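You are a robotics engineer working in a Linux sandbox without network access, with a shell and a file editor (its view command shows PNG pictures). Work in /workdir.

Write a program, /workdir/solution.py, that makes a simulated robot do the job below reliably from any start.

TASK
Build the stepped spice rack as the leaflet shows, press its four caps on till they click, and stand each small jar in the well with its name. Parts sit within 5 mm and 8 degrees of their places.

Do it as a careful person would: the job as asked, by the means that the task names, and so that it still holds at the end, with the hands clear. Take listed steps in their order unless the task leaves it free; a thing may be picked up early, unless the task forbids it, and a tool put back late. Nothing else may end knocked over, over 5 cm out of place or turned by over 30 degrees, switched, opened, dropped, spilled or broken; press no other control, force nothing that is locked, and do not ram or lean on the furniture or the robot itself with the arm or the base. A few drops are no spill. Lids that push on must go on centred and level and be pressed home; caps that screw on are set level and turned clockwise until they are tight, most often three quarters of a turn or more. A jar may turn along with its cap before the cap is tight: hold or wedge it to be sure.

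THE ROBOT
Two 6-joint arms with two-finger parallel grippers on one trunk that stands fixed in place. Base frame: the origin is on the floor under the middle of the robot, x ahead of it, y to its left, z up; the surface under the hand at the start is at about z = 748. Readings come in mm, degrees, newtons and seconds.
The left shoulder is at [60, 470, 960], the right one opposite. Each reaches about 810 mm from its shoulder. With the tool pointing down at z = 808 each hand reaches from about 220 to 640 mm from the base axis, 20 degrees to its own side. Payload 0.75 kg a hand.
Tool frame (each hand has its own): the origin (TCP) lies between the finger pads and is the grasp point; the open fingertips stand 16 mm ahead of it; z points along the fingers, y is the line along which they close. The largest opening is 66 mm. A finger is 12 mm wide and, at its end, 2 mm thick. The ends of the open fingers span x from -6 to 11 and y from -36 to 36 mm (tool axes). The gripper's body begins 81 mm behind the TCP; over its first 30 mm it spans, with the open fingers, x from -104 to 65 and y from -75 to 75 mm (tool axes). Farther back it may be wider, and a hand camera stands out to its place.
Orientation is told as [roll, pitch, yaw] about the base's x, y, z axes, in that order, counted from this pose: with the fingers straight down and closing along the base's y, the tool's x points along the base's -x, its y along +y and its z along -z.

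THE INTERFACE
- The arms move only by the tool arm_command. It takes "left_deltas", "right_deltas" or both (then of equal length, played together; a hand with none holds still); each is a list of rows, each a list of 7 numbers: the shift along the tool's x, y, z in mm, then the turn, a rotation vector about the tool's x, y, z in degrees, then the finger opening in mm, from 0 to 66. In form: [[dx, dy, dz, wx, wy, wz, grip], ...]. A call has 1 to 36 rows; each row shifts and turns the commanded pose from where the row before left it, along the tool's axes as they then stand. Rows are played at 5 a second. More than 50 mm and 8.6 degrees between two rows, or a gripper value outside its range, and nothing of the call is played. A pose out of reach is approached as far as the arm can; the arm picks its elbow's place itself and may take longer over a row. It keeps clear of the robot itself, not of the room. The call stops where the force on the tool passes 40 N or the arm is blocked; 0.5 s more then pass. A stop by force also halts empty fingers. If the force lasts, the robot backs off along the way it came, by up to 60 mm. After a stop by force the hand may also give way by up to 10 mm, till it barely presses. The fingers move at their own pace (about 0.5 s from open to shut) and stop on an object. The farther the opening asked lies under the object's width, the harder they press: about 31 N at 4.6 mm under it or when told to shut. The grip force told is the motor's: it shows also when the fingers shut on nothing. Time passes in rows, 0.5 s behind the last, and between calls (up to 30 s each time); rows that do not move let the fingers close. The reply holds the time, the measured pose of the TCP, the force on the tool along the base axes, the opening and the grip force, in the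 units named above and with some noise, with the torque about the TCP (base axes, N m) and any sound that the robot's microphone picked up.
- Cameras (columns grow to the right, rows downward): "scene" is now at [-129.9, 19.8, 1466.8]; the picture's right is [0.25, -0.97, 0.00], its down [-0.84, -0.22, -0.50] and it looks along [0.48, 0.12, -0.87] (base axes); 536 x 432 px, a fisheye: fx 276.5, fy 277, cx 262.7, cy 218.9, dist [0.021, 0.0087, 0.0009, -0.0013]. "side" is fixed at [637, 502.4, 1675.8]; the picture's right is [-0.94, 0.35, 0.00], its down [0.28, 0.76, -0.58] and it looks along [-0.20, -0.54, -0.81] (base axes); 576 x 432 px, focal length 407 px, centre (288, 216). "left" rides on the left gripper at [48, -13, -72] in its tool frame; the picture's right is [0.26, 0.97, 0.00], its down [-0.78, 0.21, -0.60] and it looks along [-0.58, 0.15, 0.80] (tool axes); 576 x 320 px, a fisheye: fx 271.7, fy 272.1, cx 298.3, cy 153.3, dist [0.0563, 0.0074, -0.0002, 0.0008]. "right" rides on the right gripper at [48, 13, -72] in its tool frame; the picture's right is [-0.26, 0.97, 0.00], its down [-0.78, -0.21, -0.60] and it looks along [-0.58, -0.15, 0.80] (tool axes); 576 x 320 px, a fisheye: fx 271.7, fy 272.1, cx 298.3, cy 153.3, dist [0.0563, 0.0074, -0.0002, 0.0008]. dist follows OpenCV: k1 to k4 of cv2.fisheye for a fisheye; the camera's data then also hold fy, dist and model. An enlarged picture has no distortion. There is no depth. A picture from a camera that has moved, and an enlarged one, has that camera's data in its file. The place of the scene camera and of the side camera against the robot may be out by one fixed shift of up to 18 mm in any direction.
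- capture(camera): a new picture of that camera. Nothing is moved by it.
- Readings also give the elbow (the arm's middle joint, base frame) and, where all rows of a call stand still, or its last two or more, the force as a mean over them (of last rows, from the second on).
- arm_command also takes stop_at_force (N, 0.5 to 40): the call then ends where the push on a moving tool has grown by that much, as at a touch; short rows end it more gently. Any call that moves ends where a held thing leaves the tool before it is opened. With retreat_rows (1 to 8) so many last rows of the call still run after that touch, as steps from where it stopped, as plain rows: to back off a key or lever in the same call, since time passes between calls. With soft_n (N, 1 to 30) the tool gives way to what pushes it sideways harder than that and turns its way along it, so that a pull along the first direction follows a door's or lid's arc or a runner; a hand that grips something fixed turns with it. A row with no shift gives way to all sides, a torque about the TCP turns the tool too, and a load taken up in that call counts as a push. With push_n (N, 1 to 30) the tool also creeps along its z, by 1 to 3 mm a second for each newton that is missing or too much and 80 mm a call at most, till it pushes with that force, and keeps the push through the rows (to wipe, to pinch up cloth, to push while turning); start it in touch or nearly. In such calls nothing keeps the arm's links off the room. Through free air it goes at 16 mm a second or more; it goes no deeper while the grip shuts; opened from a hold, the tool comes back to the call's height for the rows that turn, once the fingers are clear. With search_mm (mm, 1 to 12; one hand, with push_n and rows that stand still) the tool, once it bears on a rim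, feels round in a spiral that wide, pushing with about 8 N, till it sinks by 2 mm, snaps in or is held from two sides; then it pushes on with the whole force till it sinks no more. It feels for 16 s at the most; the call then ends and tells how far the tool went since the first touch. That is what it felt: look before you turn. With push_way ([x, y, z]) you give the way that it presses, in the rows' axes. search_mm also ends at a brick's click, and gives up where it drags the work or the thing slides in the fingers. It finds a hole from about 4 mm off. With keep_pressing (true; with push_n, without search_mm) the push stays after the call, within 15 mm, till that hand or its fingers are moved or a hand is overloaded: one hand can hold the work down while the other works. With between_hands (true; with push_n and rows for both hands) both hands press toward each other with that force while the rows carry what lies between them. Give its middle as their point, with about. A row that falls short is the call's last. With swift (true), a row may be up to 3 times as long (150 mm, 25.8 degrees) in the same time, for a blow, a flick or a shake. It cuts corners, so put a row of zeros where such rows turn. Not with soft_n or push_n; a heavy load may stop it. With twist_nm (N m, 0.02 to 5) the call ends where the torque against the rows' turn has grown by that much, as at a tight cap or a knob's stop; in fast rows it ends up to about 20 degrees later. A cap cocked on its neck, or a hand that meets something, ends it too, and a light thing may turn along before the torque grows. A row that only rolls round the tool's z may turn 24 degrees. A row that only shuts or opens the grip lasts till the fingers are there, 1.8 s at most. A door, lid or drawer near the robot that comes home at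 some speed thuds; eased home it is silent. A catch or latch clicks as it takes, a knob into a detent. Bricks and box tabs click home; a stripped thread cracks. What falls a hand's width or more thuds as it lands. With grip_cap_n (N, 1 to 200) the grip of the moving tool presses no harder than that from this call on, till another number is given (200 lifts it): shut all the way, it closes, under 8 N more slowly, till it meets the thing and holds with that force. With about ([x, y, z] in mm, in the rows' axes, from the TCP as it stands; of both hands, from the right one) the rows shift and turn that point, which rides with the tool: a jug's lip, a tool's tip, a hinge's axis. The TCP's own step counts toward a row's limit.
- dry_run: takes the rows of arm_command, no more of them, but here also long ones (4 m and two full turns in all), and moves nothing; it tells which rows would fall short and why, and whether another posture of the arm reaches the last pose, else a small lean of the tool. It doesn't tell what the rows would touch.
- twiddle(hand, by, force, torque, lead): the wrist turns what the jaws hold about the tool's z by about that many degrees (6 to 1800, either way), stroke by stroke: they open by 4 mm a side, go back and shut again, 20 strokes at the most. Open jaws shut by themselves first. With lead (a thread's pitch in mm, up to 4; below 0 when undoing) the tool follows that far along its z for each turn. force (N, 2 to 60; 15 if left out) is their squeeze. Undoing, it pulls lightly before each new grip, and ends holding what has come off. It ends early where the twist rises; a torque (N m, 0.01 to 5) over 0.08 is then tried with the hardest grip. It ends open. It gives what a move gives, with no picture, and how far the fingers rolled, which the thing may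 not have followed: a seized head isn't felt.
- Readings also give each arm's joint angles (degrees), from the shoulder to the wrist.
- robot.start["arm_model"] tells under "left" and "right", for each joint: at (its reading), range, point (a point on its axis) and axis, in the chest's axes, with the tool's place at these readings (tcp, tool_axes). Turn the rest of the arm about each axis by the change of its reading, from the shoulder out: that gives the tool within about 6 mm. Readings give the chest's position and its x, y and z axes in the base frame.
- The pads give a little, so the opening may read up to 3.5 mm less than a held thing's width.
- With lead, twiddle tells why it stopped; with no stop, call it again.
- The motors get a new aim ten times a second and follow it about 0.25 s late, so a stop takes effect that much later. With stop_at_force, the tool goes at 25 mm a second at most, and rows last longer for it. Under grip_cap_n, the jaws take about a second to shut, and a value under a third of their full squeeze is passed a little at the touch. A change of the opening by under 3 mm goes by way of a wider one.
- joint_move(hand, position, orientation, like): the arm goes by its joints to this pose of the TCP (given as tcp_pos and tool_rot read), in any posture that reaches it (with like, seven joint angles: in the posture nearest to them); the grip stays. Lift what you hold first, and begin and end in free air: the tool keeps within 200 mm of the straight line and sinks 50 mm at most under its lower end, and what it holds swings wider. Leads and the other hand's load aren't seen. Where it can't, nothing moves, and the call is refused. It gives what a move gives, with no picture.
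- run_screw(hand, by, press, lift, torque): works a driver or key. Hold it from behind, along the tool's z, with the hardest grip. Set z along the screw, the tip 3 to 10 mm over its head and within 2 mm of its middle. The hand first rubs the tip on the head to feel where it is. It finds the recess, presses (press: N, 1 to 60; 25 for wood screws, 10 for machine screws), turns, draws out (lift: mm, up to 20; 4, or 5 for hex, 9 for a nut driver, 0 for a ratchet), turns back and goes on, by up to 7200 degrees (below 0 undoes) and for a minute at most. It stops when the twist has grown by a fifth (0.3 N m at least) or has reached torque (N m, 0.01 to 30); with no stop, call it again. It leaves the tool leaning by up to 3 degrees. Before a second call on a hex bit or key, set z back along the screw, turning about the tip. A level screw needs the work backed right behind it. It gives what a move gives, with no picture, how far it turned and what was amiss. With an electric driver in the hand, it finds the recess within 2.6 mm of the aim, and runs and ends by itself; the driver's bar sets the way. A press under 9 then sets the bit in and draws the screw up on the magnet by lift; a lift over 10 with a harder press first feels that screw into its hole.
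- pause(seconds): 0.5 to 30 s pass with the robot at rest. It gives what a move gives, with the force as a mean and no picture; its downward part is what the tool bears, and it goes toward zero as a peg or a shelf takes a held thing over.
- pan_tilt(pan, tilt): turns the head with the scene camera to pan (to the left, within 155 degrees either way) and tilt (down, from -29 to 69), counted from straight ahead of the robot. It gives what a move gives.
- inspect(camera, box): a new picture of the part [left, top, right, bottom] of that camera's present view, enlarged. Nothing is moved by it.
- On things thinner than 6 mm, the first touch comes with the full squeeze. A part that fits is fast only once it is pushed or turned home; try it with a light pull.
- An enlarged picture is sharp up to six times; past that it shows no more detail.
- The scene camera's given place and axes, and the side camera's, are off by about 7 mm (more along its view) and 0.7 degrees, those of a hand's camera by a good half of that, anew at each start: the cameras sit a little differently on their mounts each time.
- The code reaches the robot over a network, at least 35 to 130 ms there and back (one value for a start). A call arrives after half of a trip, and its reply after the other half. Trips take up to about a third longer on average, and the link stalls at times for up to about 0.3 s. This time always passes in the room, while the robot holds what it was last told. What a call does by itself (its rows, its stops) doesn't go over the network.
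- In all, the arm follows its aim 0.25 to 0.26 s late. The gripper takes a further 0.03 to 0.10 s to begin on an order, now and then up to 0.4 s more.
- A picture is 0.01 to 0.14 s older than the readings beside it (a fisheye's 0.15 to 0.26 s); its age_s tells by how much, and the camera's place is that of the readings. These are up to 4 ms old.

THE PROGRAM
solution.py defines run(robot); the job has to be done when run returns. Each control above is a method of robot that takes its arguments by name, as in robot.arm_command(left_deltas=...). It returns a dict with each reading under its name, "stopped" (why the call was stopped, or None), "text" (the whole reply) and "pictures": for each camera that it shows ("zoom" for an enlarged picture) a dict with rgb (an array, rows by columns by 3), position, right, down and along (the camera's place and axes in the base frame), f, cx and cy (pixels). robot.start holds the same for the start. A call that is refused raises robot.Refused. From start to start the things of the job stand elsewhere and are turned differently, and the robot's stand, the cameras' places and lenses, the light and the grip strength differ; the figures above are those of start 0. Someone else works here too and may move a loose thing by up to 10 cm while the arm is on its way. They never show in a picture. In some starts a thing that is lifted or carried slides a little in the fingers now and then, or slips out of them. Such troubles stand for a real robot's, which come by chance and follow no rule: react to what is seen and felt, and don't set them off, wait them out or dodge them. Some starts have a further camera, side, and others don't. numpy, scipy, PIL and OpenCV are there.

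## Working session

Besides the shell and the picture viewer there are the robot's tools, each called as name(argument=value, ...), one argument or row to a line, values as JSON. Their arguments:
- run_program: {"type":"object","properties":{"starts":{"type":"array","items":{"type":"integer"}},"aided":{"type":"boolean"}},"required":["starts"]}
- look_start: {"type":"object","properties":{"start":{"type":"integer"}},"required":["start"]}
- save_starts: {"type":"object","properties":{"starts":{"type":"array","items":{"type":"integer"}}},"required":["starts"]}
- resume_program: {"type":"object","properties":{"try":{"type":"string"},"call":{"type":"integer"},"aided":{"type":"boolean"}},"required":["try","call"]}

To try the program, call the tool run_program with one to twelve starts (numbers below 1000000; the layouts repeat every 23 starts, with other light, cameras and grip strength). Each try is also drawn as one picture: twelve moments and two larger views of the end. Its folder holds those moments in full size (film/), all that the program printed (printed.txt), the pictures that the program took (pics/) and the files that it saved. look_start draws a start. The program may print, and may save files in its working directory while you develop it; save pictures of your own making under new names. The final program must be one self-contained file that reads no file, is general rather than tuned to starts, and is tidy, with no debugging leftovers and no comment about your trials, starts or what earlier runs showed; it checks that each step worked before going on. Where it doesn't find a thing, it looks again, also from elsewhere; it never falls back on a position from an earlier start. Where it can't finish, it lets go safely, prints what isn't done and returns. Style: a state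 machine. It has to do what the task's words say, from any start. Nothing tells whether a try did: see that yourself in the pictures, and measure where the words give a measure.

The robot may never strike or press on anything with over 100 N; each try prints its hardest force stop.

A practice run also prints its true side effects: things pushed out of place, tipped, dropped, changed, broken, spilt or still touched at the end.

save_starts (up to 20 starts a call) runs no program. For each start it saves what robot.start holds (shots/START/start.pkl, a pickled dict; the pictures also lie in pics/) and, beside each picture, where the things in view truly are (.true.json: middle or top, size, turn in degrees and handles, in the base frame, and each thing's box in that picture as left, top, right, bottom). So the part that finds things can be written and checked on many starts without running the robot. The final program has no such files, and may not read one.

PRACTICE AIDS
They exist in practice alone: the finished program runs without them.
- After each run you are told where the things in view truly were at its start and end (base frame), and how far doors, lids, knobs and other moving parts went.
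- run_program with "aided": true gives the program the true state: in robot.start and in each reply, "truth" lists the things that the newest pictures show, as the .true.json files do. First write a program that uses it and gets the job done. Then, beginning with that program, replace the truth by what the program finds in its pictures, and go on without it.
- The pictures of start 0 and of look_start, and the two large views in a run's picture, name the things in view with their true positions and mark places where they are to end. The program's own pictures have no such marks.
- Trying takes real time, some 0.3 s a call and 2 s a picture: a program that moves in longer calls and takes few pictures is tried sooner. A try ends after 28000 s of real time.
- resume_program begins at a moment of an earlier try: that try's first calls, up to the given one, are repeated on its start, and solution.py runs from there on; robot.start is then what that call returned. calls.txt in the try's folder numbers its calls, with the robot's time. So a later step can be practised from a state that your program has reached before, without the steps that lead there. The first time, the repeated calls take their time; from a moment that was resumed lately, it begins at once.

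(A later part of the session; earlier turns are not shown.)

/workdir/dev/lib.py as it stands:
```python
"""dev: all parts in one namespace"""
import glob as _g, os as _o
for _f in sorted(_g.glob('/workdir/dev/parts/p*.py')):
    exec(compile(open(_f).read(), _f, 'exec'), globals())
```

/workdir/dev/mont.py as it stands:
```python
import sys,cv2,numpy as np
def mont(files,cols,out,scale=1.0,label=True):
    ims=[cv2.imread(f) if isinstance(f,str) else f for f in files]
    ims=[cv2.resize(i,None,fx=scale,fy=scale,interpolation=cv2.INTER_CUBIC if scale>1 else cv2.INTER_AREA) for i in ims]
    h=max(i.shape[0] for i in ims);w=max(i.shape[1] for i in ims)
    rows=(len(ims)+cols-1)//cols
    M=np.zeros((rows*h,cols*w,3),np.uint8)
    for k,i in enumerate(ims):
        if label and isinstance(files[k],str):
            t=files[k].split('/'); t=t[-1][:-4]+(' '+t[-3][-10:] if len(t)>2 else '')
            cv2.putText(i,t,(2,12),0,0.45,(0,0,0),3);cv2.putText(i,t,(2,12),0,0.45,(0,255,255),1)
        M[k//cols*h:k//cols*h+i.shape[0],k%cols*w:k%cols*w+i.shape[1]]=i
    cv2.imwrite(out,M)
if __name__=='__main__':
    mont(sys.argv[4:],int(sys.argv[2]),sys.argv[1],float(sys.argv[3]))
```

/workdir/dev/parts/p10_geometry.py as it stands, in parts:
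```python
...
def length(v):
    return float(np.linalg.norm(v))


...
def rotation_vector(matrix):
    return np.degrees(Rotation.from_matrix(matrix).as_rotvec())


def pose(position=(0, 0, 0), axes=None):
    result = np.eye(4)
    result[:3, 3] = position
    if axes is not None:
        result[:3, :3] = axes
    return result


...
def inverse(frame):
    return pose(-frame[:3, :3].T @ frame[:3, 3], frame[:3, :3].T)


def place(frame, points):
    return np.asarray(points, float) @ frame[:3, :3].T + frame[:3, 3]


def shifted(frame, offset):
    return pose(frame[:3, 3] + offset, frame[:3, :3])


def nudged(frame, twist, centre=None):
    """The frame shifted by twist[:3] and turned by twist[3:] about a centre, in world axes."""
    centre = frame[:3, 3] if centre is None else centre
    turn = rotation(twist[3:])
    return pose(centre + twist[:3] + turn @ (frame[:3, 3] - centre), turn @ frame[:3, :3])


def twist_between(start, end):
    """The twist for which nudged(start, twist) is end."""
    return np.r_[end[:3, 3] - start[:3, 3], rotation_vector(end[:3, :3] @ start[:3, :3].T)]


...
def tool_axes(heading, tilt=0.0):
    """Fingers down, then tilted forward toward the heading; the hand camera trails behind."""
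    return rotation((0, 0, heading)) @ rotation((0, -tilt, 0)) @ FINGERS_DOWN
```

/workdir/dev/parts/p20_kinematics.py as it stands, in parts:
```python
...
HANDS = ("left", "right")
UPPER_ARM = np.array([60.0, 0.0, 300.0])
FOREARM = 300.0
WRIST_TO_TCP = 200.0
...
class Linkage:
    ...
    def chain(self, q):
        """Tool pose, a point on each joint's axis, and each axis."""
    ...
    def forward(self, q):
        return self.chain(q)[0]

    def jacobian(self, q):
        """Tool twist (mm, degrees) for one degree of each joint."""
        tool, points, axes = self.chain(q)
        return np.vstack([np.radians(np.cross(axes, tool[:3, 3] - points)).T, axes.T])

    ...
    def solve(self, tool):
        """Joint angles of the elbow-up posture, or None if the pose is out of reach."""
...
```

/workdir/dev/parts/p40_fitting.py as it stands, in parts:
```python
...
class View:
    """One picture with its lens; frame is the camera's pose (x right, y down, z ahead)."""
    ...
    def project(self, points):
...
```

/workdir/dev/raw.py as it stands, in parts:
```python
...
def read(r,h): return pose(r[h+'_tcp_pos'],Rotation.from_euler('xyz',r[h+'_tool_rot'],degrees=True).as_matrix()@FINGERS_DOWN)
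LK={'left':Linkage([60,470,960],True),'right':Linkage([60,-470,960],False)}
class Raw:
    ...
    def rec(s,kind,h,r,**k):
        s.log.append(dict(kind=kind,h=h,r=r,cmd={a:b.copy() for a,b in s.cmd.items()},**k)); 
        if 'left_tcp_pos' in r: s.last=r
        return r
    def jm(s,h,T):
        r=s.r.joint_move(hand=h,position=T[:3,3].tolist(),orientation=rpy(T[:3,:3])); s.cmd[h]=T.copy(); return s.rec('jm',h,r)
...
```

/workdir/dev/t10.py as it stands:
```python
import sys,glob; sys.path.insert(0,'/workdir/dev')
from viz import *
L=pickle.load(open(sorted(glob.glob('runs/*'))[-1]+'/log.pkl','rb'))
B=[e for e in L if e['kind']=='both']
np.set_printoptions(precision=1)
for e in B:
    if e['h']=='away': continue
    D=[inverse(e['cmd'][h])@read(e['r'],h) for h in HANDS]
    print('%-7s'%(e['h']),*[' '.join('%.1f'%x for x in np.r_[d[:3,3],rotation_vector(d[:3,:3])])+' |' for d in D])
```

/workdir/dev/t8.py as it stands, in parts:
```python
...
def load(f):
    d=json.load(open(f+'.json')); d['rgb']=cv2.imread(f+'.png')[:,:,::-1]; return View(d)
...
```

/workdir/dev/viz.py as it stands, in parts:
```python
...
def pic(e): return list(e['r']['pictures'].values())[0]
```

```bash
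cd /workdir; python3 dev/t10.py
```

```text
start   3.1 -0.2 2.3 0.1 0.9 -0.2 | 4.4 -0.4 4.0 0.0 1.1 -0.3 |
roll2   2.8 -0.1 3.5 0.1 0.8 -0.1 | 3.3 -0.7 4.2 0.1 0.7 -0.3 |
roll2   3.4 -0.5 4.6 0.1 0.9 -0.1 | 3.2 -0.5 4.3 -0.0 0.8 -0.3 |
roll2   3.5 -0.6 4.8 0.2 0.8 -0.1 | 2.6 -1.0 4.8 0.1 0.5 -0.2 |
roll2   3.5 -0.7 4.8 0.2 0.8 -0.4 | 3.7 -0.9 4.9 0.1 0.7 -0.3 |
roll2   3.7 -0.8 4.9 0.3 0.9 -0.2 | 3.9 -0.7 5.0 0.1 0.8 -0.3 |
roll2   4.0 -0.9 5.3 0.2 0.9 -0.1 | 3.7 -0.8 5.1 0.1 0.8 -0.2 |
roll2   3.7 -1.0 5.5 0.3 0.8 0.1 | 3.4 -1.3 5.4 0.2 0.6 -0.2 |
roll2   3.8 -1.0 5.6 0.3 0.8 -0.3 | 3.9 -1.3 5.5 0.2 0.9 -0.2 |
roll2   3.8 -1.2 5.7 0.3 0.8 -0.1 | 4.0 -1.4 5.6 0.2 0.9 -0.2 |
roll2   3.9 -1.3 5.7 0.4 0.9 0.1 | 3.9 -1.5 5.7 0.3 0.9 -0.2 |
roll.3  4.0 -1.4 5.8 0.4 0.9 -0.2 | 4.5 -2.0 5.6 0.4 1.1 -0.1 |
roll.3  3.8 -1.4 5.9 0.4 0.8 0.0 | 4.4 -2.0 5.6 0.4 1.1 -0.4 |
roll.3  3.8 -1.4 5.9 0.4 0.8 -0.3 | 3.9 -1.8 5.7 0.3 0.9 -0.2 |
roll.3  3.7 -1.7 6.0 0.5 0.8 -0.1 | 4.3 -2.0 6.0 0.3 1.1 -0.4 |
roll.3  4.1 -1.1 6.0 0.3 0.9 -0.1 | 3.7 -1.7 6.4 0.3 0.9 -0.3 |
roll.3  4.1 -1.1 6.1 0.3 0.9 -0.3 | 4.1 -1.8 6.4 0.4 0.9 -0.5 |
roll.3  4.1 -1.3 6.2 0.4 0.9 -0.2 | 4.2 -1.3 6.5 0.2 1.0 -0.6 |
roll.3  4.1 -1.4 6.3 0.4 0.8 -0.1 | 3.8 -2.4 6.4 0.5 0.9 -0.1 |
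roll.3  4.0 -1.8 6.3 0.4 0.8 -0.4 | 4.0 -1.9 6.5 0.4 1.0 -0.2 |
roll.3  3.9 -2.0 6.4 0.5 0.9 -0.2 | 4.1 -1.9 6.6 0.4 1.0 -0.5 |
roll.1  3.9 -2.0 6.4 0.5 0.8 -0.3 | 4.1 -2.0 6.6 0.4 1.0 -0.5 |
roll.1  3.7 -2.3 6.5 0.5 0.8 0.1 | 4.1 -2.0 6.7 0.4 1.0 -0.6 |
roll.1  3.7 -2.3 6.6 0.5 0.8 -0.0 | 4.1 -2.0 6.7 0.4 1.0 -0.7 |
roll.1  3.8 -2.4 6.7 0.5 0.8 -0.1 | 4.1 -2.0 6.7 0.4 1.0 -0.8 |
roll.1  3.9 -2.4 6.8 0.6 0.8 -0.2 | 4.0 -2.1 6.9 0.4 1.0 0.0 |
roll.1  4.1 -2.4 7.0 0.6 0.8 -0.3 | 3.9 -2.6 6.9 0.5 1.0 -0.1 |
roll.1  4.7 -1.8 6.7 0.4 1.0 -0.1 | 3.9 -2.6 6.9 0.5 1.0 -0.2 |
roll.1  4.7 -1.8 6.7 0.4 1.0 -0.2 | 3.9 -2.6 7.0 0.5 1.0 -0.4 |
roll.1  4.6 -1.8 6.9 0.4 1.0 -0.3 | 4.2 -2.0 7.0 0.3 1.1 -0.2 |
roll.1  4.5 -1.9 6.8 0.5 0.9 0.1 | 4.1 -2.0 7.1 0.3 1.1 -0.3 |
start   3.1 -1.2 2.4 0.2 0.6 0.1 | 4.3 -1.9 3.7 0.4 1.1 -0.2 |
z2      3.6 -1.5 3.7 0.3 0.7 0.1 | 4.1 -1.9 4.5 0.4 1.1 -0.2 |
z2      4.0 -1.8 3.8 0.4 0.8 0.1 | 3.8 -1.9 4.6 0.4 1.1 -0.2 |
z2      3.6 -1.4 3.9 0.3 0.7 0.1 | 3.3 -1.9 3.8 0.3 1.0 -0.2 |
z2      3.4 -1.5 3.3 0.3 0.6 0.1 | 3.5 -1.9 4.4 0.3 1.0 -0.2 |
z2      4.3 -1.8 4.4 0.4 0.9 0.1 | 3.5 -2.1 5.4 0.4 1.1 -0.2 |
z2      4.0 -1.5 3.8 0.4 0.8 0.1 | 2.8 -1.6 4.1 0.3 0.9 -0.1 |
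z2      3.3 -1.3 3.6 0.4 0.7 0.2 | 3.2 -1.8 4.5 0.3 1.0 -0.1 |
z2      3.1 -1.1 2.4 0.3 0.6 0.2 | 2.8 -1.9 3.9 0.3 1.0 -0.1 |
z2      3.6 -1.4 4.5 0.5 0.8 0.2 | 2.9 -1.9 3.9 0.3 1.0 -0.1 |
z2      3.3 -1.3 3.8 0.4 0.7 0.2 | 2.8 -2.1 4.2 0.3 1.0 -0.1 |
z.5     3.1 -1.1 3.5 0.4 0.6 0.2 | 2.8 -2.1 3.8 0.3 1.0 -0.1 |
z.5     3.4 -1.2 3.6 0.4 0.7 0.2 | 2.4 -1.8 3.8 0.3 0.9 -0.1 |
z.5     3.1 -1.0 3.5 0.4 0.6 0.2 | 2.8 -2.1 4.5 0.3 1.0 -0.1 |
z.5     3.6 -1.2 3.8 0.4 0.7 0.2 | 2.7 -2.1 4.1 0.3 1.0 -0.1 |
z.5     3.6 -1.3 3.5 0.4 0.7 0.2 | 2.5 -1.7 4.2 0.3 0.9 -0.1 |
z.5     4.0 -1.6 4.6 0.5 0.8 0.2 | 3.1 -2.3 4.9 0.3 1.0 -0.1 |
z.5     3.9 -1.6 4.2 0.5 0.8 0.2 | 3.1 -2.3 4.5 0.3 1.0 -0.1 |
z.5     3.8 -1.5 4.2 0.5 0.8 0.2 | 2.7 -2.1 4.2 0.2 0.9 -0.1 |
z.5     3.6 -1.3 3.8 0.4 0.7 0.2 | 2.4 -2.0 3.9 0.2 0.7 -0.0 |
z.5     3.4 -1.2 3.8 0.4 0.7 0.2 | 2.6 -2.0 3.7 0.2 0.7 -0.0 |
z.5r    3.4 -1.2 3.3 0.4 0.7 0.1 | 2.8 -2.0 3.6 0.2 0.7 -0.1 |
z.5r    4.1 -1.8 5.2 0.5 0.9 0.1 | 3.0 -2.4 4.5 0.3 1.0 -0.2 |
z.5r    4.1 -1.9 4.8 0.5 0.9 0.0 | 3.4 -2.3 4.9 0.3 1.0 -0.2 |
z.5r    3.8 -1.6 4.5 0.5 0.8 -0.0 | 3.4 -2.2 4.5 0.3 1.0 -0.3 |
z.5r    3.8 -1.7 4.2 0.5 0.8 -0.1 | 3.5 -2.3 4.6 0.3 1.0 -0.3 |
z.5r    3.1 -1.3 3.7 0.4 0.6 -0.1 | 3.5 -2.3 4.2 0.3 1.0 -0.4 |
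z.5r    3.3 -1.5 3.7 0.4 0.6 -0.2 | 3.3 -2.2 4.1 0.3 0.9 -0.4 |
z.5r    3.7 -1.8 3.9 0.4 0.7 -0.2 | 2.4 -2.1 3.9 0.4 0.6 0.1 |
z.5r    3.8 -1.9 3.5 0.5 0.7 -0.3 | 2.9 -2.4 4.7 0.5 0.7 0.0 |
z.5r    3.8 -1.9 3.2 0.5 0.7 -0.3 | 3.1 -2.4 4.7 0.5 0.8 -0.0 |
start   5.7 -4.2 5.7 0.5 0.9 -0.1 | 6.5 -4.0 7.6 0.4 1.2 -0.1 |
y.5     5.4 -4.7 6.0 0.5 0.9 0.1 | 6.0 -4.4 7.3 0.5 1.2 0.0 |
y.5     4.6 -4.6 6.5 0.5 0.9 0.1 | 5.9 -4.9 7.2 0.5 1.1 0.0 |
y.5     4.9 -4.8 6.5 0.6 1.0 0.1 | 5.7 -4.7 7.0 0.5 1.2 0.0 |
y.5     4.8 -4.7 6.5 0.7 1.0 0.2 | 5.7 -4.3 7.3 0.5 1.2 0.0 |
y.5     4.8 -5.2 6.5 0.6 1.0 0.1 | 5.7 -4.4 7.2 0.5 1.2 0.0 |
y.5     4.9 -5.3 6.5 0.7 1.0 0.2 | 5.6 -4.9 7.3 0.5 1.1 0.0 |
y.5     5.0 -5.0 7.1 0.7 0.9 0.2 | 5.5 -4.7 7.1 0.5 1.2 0.0 |
y.5     5.2 -5.1 7.0 0.7 1.0 0.2 | 5.2 -4.5 6.9 0.5 1.2 0.1 |
y.5     5.3 -5.2 6.8 0.7 1.0 0.2 | 5.8 -4.0 8.0 0.5 1.3 0.0 |
y.5     5.0 -4.7 7.2 0.7 1.0 0.2 | 4.4 -3.8 7.1 0.5 1.2 0.0 |
```

```bash
cd /workdir
cat > dev/t11.py <<'E'
import sys,glob; sys.path.insert(0,'/workdir/dev')
from viz import *
def grav(lk,q):
    T,P,A=lk.chain(q)
    masses=[(0.8,(P[1]+P[2])/2,2),(0.7,P[2]*.45+P[3]*.55,3),(0.9,T[:3,3]-120*T[:3,2]-10*T[:3,0],6)]
    g=np.zeros(6)
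    for m,c,n in masses:
        for j in range(n): g[j]+=np.cross(c-P[j],[0,0,-9.81*m])@A[j]/1000
    return g
for f in sorted(glob.glob('runs/0*/log.pkl')):
  if f[5:8] not in('007','010'): continue
  L=pickle.load(open(f,'rb'))
  for h in HANDS:
    D=[];prev=None
    for e in L:
        if e['kind'] not in('go','jm','both') or h not in e['cmd']: continue
        q=LK[h].solve(read(e['r'],h)); c=LK[h].solve(e['cmd'][h])
        if q is None or c is None: continue
        if prev is not None: D.append((c-q,q-prev,grav(LK[h],q)))
        prev=q
    o,d,g=map(np.array,zip(*D)); s=f[5:18]+' '+h[0]
    for j in range(6):
        ok=(abs(d[:,j])>(.5 if f[5:8]=='007' else .15))&(abs(o[:,j])<4); sg=np.sign(d[ok,j]); G=g[ok,j]
        X=np.c_[sg,G,sg*abs(G)] if j in(1,2) else (np.c_[sg,G] if j in (3,4) else np.c_[sg])
        c=np.linalg.solve(X.T@X+np.eye(X.shape[1])*.01,X.T@o[ok,j]); s+=' | '+' '.join('%.2f'%x for x in c)+' (%.2f)'%(o[ok,j]-X@c).std()
    print(s,len(o))
print(g.min(0),g.max(0))
E
python3 dev/t11.py
```

```text
007_start0/lo l | 0.03 (0.10) | 1.80 -0.10 -0.18 (0.33) | 3.06 -0.13 -0.76 (0.46) | 0.13 -0.39 (0.13) | -0.00 -0.74 (0.26) | 0.16 (0.19) 145
007_start0/lo r | 0.14 (0.11) | 0.68 -0.10 -0.03 (0.31) | -1.74 -0.17 0.58 (0.23) | 0.16 -0.32 (0.19) | 0.14 0.43 (0.24) | 0.17 (0.22) 144
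007_start13/l l | 0.05 (0.10) | 0.08 -0.14 0.09 (0.19) | -0.76 -0.12 0.31 (0.27) | 0.13 -0.72 (0.15) | 0.14 -0.63 (0.19) | 0.10 (0.18) 145
007_start13/l r | 0.05 (0.10) | 0.45 -0.12 0.02 (0.28) | 0.87 -0.18 -0.15 (0.30) | 0.12 -0.34 (0.16) | 0.14 0.38 (0.22) | 0.13 (0.20) 144
007_start22/l l | 0.07 (0.11) | 0.07 -0.13 0.09 (0.13) | -0.77 -0.18 0.30 (0.32) | 0.10 -0.73 (0.15) | 0.09 0.49 (0.24) | 0.18 (0.20) 145
007_start22/l r | 0.06 (0.09) | 1.89 -0.09 -0.17 (0.42) | 1.02 -0.17 -0.19 (0.41) | 0.14 -0.47 (0.14) | 0.17 0.09 (0.29) | 0.11 (0.16) 144
010_start3/lo l | 0.11 (0.12) | 0.08 -0.16 0.10 (0.15) | 0.42 -0.11 -0.02 (0.21) | 0.05 -0.64 (0.13) | 0.11 -0.39 (0.18) | 0.03 (0.22) 173
010_start3/lo r | 0.13 (0.11) | 0.14 -0.15 0.09 (0.18) | 0.83 -0.11 -0.16 (0.27) | 0.09 -0.54 (0.15) | 0.10 -0.54 (0.23) | 0.06 (0.22) 172
010_start9/lo l | 0.06 (0.15) | 0.11 -0.16 0.08 (0.24) | 0.70 -0.11 -0.11 (0.28) | 0.09 -0.64 (0.17) | 0.08 -0.28 (0.20) | 0.04 (0.24) 173
010_start9/lo r | 0.08 (0.14) | 0.10 -0.16 0.10 (0.14) | 1.02 -0.11 -0.23 (0.21) | 0.07 -0.69 (0.13) | 0.09 -0.38 (0.24) | 0.05 (0.22) 172
[ 0.    2.8   2.78 -0.34 -0.18 -0.  ] [0.   8.37 4.15 0.04 0.43 0.01]
```

```bash
cd /workdir; cat > solution.py <<'E'
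import sys; sys.path.insert(0,'/workdir/dev')
from raw import *
def grav(lk,q):
    T,P,A=lk.chain(q)
    masses=[(0.8,(P[1]+P[2])/2,2),(0.7,P[2]*.45+P[3]*.55,3),(0.9,T[:3,3]-120*T[:3,2]-10*T[:3,0],6)]
    g=np.zeros(6)
    for m,c,n in masses:
        for j in range(n): g[j]+=np.cross(c-P[j],[0,0,-9.81*m])@A[j]/1000
    return g
class A:
    def __init__(s,R,h): s.R=R;s.h=h;s.lk=LK[h];s.bias=np.zeros((2,6))
    @property
    def q(s): return s.lk.solve(read(s.R.last,s.h))
    def edge(s,q,d):
        g=grav(s.lk,q); return -g*[0,.14,.13,.55,.4,0]+np.sign(d)*(np.array([.08,.1,.33,.12,.12,.12])+[0,.09*g[1],0,0,0,0])+s.bias[(d>0)*1,range(6)]
    def rows(s,path):
        q=s.q; P=s.R.cmd[s.h]; lead=s.lk.solve(P)-q; rows=[]; s.q0=q
        for n in path:
            d=n-q; lead=lead+np.clip(abs(d)/.08,0,1)*(s.edge(n,d)-lead); N=s.lk.forward(n+lead); q=n
            D=inverse(P)@N; rows.append([*map(float,D[:3,3]),*map(float,rotation_vector(D[:3,:3])),66]); P=N
        s.R.cmd[s.h]=P; s.d=path[-1]-(path[-3] if len(path)>2 else s.q0); return rows
    def learn(s,gain):
        q=s.q; lead=s.lk.solve(s.R.cmd[s.h])-q
        s.bias[(s.d>0)*1,range(6)]+=gain*(lead-s.edge(q,s.d))*(abs(s.d)>.08)
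def run(robot):
  R=Raw(robot); rng=np.random.default_rng(1); arms={h:A(R,h) for h in HANDS}; out=[]
  tip=pose((0,0,60))
  def play(paths,gain=.4):
    R.rec('both','',robot.arm_command(**{h+'_deltas':arms[h].rows(paths[h]) for h in HANDS}))
    for a in arms.values(): a.learn(gain)
  try:
    for X,hd,tl in [([500,200,930],-35,15),([560,100,930],-40,30)]:
        B={}
        for h,s in (('left',1),('right',-1)):
            B[h]=pose(np.array(X)*[1,s,1],tool_axes(hd*s,tl)); R.jm(h,B[h])
        for i in range(24):
            tw=np.r_[rng.normal(0,8,3),rng.normal(0,1.5,3)]; T={h:nudged(B[h],tw) for h in HANDS}
            play({h:list(np.linspace(arms[h].q,LK[h].solve(shifted(T[h],[0,0,30])),6)[1:]) for h in HANDS},.2)
            play({h:[LK[h].solve(shifted(T[h],[0,0,z])) for z in (20,10,4,1,0)] for h in HANDS},.2)
            for k in range(6):
                P={}
                for h in HANDS:
                    a=arms[h]; e=twist_between(read(R.last,h)@tip,T[h]@tip); out.append((i%3,k,h,e))
                    if i%3==0: P[h]=[LK[h].solve(T[h])]
                    elif i%3==1:
                        J=LK[h].jacobian(a.q)[:3,:3]; P[h]=[a.q+np.r_[np.linalg.solve(J,e[:3]),0,0,0]]
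                    else:
                        J=LK[h].jacobian(a.q); J[:3]+=np.radians(np.cross(J[3:].T,60*T[h][:3,2])).T; W=np.array([1,1,1,.7,.7,.7]); J=J*W[:,None]
                        P[h]=[a.q+.8*np.linalg.solve(J.T@J+np.diag([1,1,1,1,1,.2]),J.T@(e*W))]
                if k<5: play(P)
  finally: pickle.dump((out,{h:a.bias for h,a in arms.items()}),open('out.pkl','wb'))
E
cat > dev/t10.py <<'E'
import sys,glob; sys.path.insert(0,'/workdir/dev')
from viz import *
out,b=pickle.load(open(sorted(glob.glob('runs/*'))[-1]+'/out.pkl','rb'))
print(b)
for m in range(3):
  for k in range(6):
    E=np.array([e for a,c,h,e in out if a==m and c==k]); n=np.linalg.norm(E[:,:2],axis=1)
    print(m,k,np.sqrt((E**2).mean(0)),'median xy %.2f, <.5: %.2f'%(np.median(n),(n<.5).mean()))
E
```

```text
(no output)
```

run_program(
  starts=[3],
)

```text
start 3: the program ran to its end; ended at 369 s after 340 calls; force stops 0; side effects: none; picture: runs/013_start3/film.png
truly, at the start (base frame, mm): spice rack plinth middle [553.0, -26.0, 770.0], turned -91.0 degrees; stepped side middle [390.0, 67.0, 822.0], turned 179.0 degrees; stepped side middle [386.0, -113.0, 822.0], turned 179.0 degrees; small salt jar middle [333.0, -156.0, 795.0], turned -9.0 degrees; small paprika jar middle [427.0, -528.0, 783.0], turned -16.0 degrees; small dill jar middle [589.0, -512.0, 768.0], turned -1.0 degrees; small turmeric jar middle [410.0, -245.0, 795.0], turned 50.0 degrees; small pepper jar middle [730.0, -466.0, 768.0], turned 46.0 degrees; light jar shelf middle [498.0, 245.0, 767.0], turned -1.0 degrees; small cinnamon jar middle [619.0, -247.0, 795.0], turned -109.0 degrees; small poppy jar middle [622.0, -326.0, 795.0], turned -134.0 degrees; small curry jar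 middle [346.0, -324.0, 795.0], turned 81.0 degrees; small sumac jar middle [428.0, -313.0, 795.0], turned -172.0 degrees; small rose jar middle [311.0, -471.0, 783.0], turned -139.0 degrees; dark jar shelf middle [485.0, 418.0, 766.0], turned 26.0 degrees; notched rail middle [497.0, 178.0, 770.0], turned -1.0 degrees
truly, at the end (base frame, mm): spice rack plinth middle [553.0, -26.0, 770.0], turned -91.0 degrees; stepped side middle [390.0, 67.0, 822.0], turned 179.0 degrees; stepped side middle [386.0, -113.0, 822.0], turned 179.0 degrees; small salt jar middle [333.0, -156.0, 795.0], turned -9.0 degrees; small paprika jar middle [427.0, -528.0, 783.0], turned -16.0 degrees; small dill jar middle [589.0, -512.0, 768.0], turned -1.0 degrees; small turmeric jar middle [410.0, -245.0, 795.0], turned 50.0 degrees; small pepper jar middle [730.0, -466.0, 768.0], turned 46.0 degrees; light jar shelf middle [498.0, 245.0, 767.0], turned -1.0 degrees; small cinnamon jar middle [619.0, -247.0, 795.0], turned -109.0 degrees; small poppy jar middle [622.0, -326.0, 795.0], turned -134.0 degrees; small curry jar middle [346.0, -324.0, 795.0], turned 81.0 degrees; small sumac jar middle [428.0, -313.0, 795.0], turned -172.0 degrees; small rose jar middle [311.0, -471.0, 783.0], turned -139.0 degrees; dark jar shelf middle [485.0, 418.0, 766.0], turned 26.0 degrees; notched rail middle [497.0, 178.0, 770.0], turned -1.0 degrees
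```

```bash
cd /workdir; python3 dev/t10.py
```

```text
{'left': array([[-0.24, -0.29, -0.01, -0.14,  0.43,  0.05],
       [ 0.07, -0.18,  0.08,  0.05,  0.25,  0.2 ]]), 'right': array([[-0.16, -0.02, -0.12, -0.13,  0.46, -0.24],
       [ 0.05,  0.17, -0.15,  0.09,  0.38,  0.01]])}
0 0 [0.74 0.86 0.84 0.16 0.13 0.14] median xy 0.99, <.5: 0.28
0 1 [0.85 0.69 1.3  0.13 0.2  0.1 ] median xy 0.88, <.5: 0.28
0 2 [0.67 0.64 1.1  0.14 0.12 0.16] median xy 0.64, <.5: 0.31
0 3 [0.69 0.69 0.9  0.14 0.15 0.13] median xy 0.70, <.5: 0.25
0 4 [0.59 0.75 1.09 0.19 0.15 0.16] median xy 0.88, <.5: 0.25
0 5 [0.76 0.73 1.19 0.15 0.16 0.12] median xy 1.00, <.5: 0.22
1 0 [0.69 0.71 1.09 0.12 0.17 0.15] median xy 0.90, <.5: 0.19
1 1 [0.61 0.86 0.86 0.12 0.11 0.18] median xy 0.96, <.5: 0.22
1 2 [1.02 0.79 1.18 0.13 0.22 0.17] median xy 0.84, <.5: 0.34
1 3 [0.74 0.64 0.91 0.18 0.18 0.16] median xy 0.79, <.5: 0.28
1 4 [0.87 0.77 1.03 0.18 0.19 0.19] median xy 0.80, <.5: 0.28
1 5 [0.99 0.84 1.1  0.16 0.14 0.16] median xy 0.92, <.5: 0.25
2 0 [0.93 0.63 0.98 0.13 0.18 0.18] median xy 0.96, <.5: 0.28
2 1 [1.13 0.73 1.52 0.19 0.26 0.15] median xy 0.98, <.5: 0.12
2 2 [0.96 0.7  1.52 0.17 0.19 0.15] median xy 1.02, <.5: 0.16
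2 3 [0.99 0.8  1.1  0.22 0.22 0.16] median xy 0.85, <.5: 0.09
2 4 [0.93 0.63 1.02 0.16 0.27 0.11] median xy 0.96, <.5: 0.16
2 5 [0.62 0.67 0.78 0.21 0.18 0.13] median xy 0.79, <.5: 0.19
```

```bash
cd /workdir
python3 - <<'E'
s=open('/workdir/dev/parts/p20_kinematics.py').read()
a=s.index("    def jacobian")
s=s[:a]+'''    def jacobian(self, q, point=None):
        """Twist (mm, degrees) of a point that rides with the tool, for one degree of each joint."""
        tool, points, axes = self.chain(q)
        point = tool[:3, 3] if point is None else point
        return np.vstack([np.radians(np.cross(axes, point - points)).T, axes.T])

    def weight(self, q):
        """Torque of the arm's own weight on each joint, in N m."""
        tool, points, axes = self.chain(q)
        centres = ((points[1] + points[2]) / 2, 0.45 * points[2] + 0.55 * points[3],
                   place(tool, (-10.0, 0.0, -120.0)))
        torque = np.zeros(6)
        for centre, newtons, joints in zip(centres, (7.8, 6.9, 8.8), (2, 3, 6)):
            lever = (centre - points[:joints]) / 1000.0
            torque[:joints] += newtons * (lever[:, 0] * axes[:joints, 1]
                                          - lever[:, 1] * axes[:joints, 0])
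        return torque

    def solve(self, tool):
        """Joint angles of the elbow-up posture for one pose or many; NaN where out of reach."""
        reach = tool[..., :3, 3] - WRIST_TO_TCP * tool[..., :3, 2] - self.shoulder
        span, upper = np.linalg.norm(reach, axis=-1), length(UPPER_ARM)
        span = np.where((span > 60.0) & (span < upper + FOREARM), span, np.nan)
        azimuth = np.arctan2(reach[..., 1], reach[..., 0])
        slope = np.arctan2(np.hypot(reach[..., 0], reach[..., 1]), reach[..., 2])
        bend = np.arccos((span**2 - upper**2 - FOREARM**2) / (2 * upper * FOREARM))
        rise = np.arccos((span**2 + upper**2 - FOREARM**2) / (2 * span * upper))
        crook, dip = math.atan2(UPPER_ARM[0], UPPER_ARM[2]), slope - rise + bend
        out = np.stack([np.cos(azimuth), np.sin(azimuth), 0.0 * azimuth], axis=-1)
        sine, cosine = np.sin(dip)[..., None], np.cos(dip)[..., None]
        forearm = np.stack([cosine * out - sine * UP, np.cross(UP, out), sine * out + cosine * UP],
                           axis=-2)
        wrist = forearm @ tool[..., :3, :3]
        pitch = np.arccos(np.clip(wrist[..., 2, 2], -1.0, 1.0))
        twist = np.arctan2(wrist[..., 1, 2], wrist[..., 0, 2])
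        roll = np.arctan2(wrist[..., 2, 1], -wrist[..., 2, 0])
        s = self.sign
        return np.degrees(np.stack([s * azimuth, slope - rise - crook, bend + crook, s * twist,
                                    pitch, s * roll], axis=-1))


'''
open('/workdir/dev/parts/p20_kinematics.py','w').write(s)
E
cat > dev/t12.py <<'E'
import sys,glob; sys.path.insert(0,'/workdir/dev')
from viz import *
q=np.array([20,30,60,25,50,-70.]); lk=LK['left']; print(lk.solve(lk.forward(q)),lk.weight(q), lk.solve(np.array([lk.forward(q)]*2)))
S=pickle.load(open('shots/0/start.pkl','rb'))
print([ (j['range']) for j in S['arm_model']['left']['joints']] if 'joints' in S['arm_model']['left'] else S['arm_model']['left'])
for st in (0,5,9):
  S=pickle.load(open('shots/%d/start.pkl'%st,'rb'))
  for h in HANDS:
    H=inverse(read(S,h))@View(S['pictures'][h]).told; print(h,H[:3].T.ravel().round(3).tolist())
print(S['pictures']['left']['position'],S['pictures']['left']['along'])
L=pickle.load(open('runs/010_start9/log.pkl','rb'))
ims=[]
for e in [e for e in L if e['kind']=='zoom']:
    h=e['h']; v=View(pic(e)); T=read(e['state'],h); w=e['state'][h+'_width']/2; im=v.rgb[:,:,::-1].copy()
    print(h,w,v.focal,v.centre,(inverse(T)@v.told)[:3,2])
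    for s in (1,-1):
        for hs in ((0,64),(64,92)):
            P=np.array([(x,s*(w+y),16.5-d) for d in hs for x in (-.5-.36*min(d,68),10+.16*d) for y in (.087*d,min(1.5+.41*d,27))])
            cv2.polylines(im,[cv2.convexHull(v.project(place(T,P)).round().astype(np.int32))],True,(0,255,0))
    ims.append(cv2.resize(im,(384,384),interpolation=cv2.INTER_AREA))
cv2.imwrite('v/a.png',np.vstack([np.hstack([ims[i] for i in r]) for r in ((0,1,2,4),(6,7,8,10))]))
E
python3 dev/t12.py
```

```text
[ 20.  30.  60.  25.  50. -70.] [ 0.    8.21  4.25 -0.29  0.43 -0.04] [[ 20.  30.  60.  25.  50. -70.]
 [ 20.  30.  60.  25.  50. -70.]]
{'at': [63.67, 36.44, 0.0, 39.36, -0.01, 105.21, 63.33], 'range': [[-175.0, 175.0], [-104.0, 70.0], [0.0, 0.0], [2.0, 178.0], [-175.0, 175.0], [-105.0, 126.0], [-175.0, 175.0]], 'point': [[60.0, 470.0, -48.0], [60.0, 470.0, 0.0], [60.0, 470.0, 0.0], [160.3, 267.4, 206.0], [246.3, 93.6, 255.1], [289.3, 6.7, 279.6], [288.5, 8.4, 174.9]], 'axis': [[0.0, 0.0, -1.0], [0.8962, 0.4436, 0.0], [0.0, 0.0, 0.0], [0.8962, 0.4436, 0.0], [-0.43, 0.8689, -0.2453], [0.8962, 0.4436, 0.0002], [0.0076, -0.0158, 0.9998]], 'slides': [False, False, False, False, False, False, False], 'tcp': [287.8, 9.9, 79.9], 'tool_axes': [[-1.0, 0.0051, 0.0069], [0.0052, 0.9999, 0.0158], [-0.0068, 0.0158, -0.9999]]}
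left [0.255, 0.967, 0.002, -0.776, 0.206, -0.597, -0.577, 0.151, 0.803, 48.431, -12.129, -71.563]
right [-0.257, 0.966, 0.002, -0.775, -0.205, -0.598, -0.577, -0.155, 0.802, 47.732, 12.698, -73.227]
left [0.255, 0.967, 0.0, -0.776, 0.205, -0.596, -0.576, 0.152, 0.803, 48.504, -12.394, -71.553]
right [-0.256, 0.967, -0.001, -0.776, -0.205, -0.596, -0.577, -0.152, 0.803, 47.89, 13.343, -73.278]
left [0.256, 0.967, -0.0, -0.776, 0.205, -0.597, -0.577, 0.153, 0.802, 47.957, -13.142, -72.175]
right [-0.258, 0.966, -0.001, -0.774, -0.207, -0.598, -0.578, -0.153, 0.802, 48.623, 12.5, -73.33]
[ 299.4   49.7 1094.3] [ 0.57  0.16 -0.81]
left 33.0 [291. 291.] [287.9 275.3] [-0.58  0.15  0.8 ]
left 19.95 [291. 291.] [287.9 275.3] [-0.58  0.15  0.8 ]
left 8.1 [291. 291.] [287.9 275.3] [-0.58  0.15  0.8 ]
left 32.7 [291. 291.] [287.9 275.3] [-0.58  0.15  0.8 ]
left 32.7 [297.4 297.4] [287.9 367.2] [-0.58  0.15  0.8 ]
left 32.7 [398.4 398.4] [287.9 419.6] [-0.58  0.15  0.8 ]
right 33.2 [291. 291.] [287.9 275.3] [-0.58 -0.15  0.8 ]
right 20.05 [291. 291.] [287.9 275.3] [-0.58 -0.15  0.8 ]
right 8.05 [291. 291.] [287.9 275.3] [-0.58 -0.15  0.8 ]
right 32.85 [291. 291.] [287.9 275.3] [-0.58 -0.15  0.8 ]
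right 32.85 [297.4 297.4] [287.9 367.2] [-0.58 -0.15  0.8 ]
right 32.85 [398.4 398.4] [287.9 419.6] [-0.58 -0.15  0.8 ]
```

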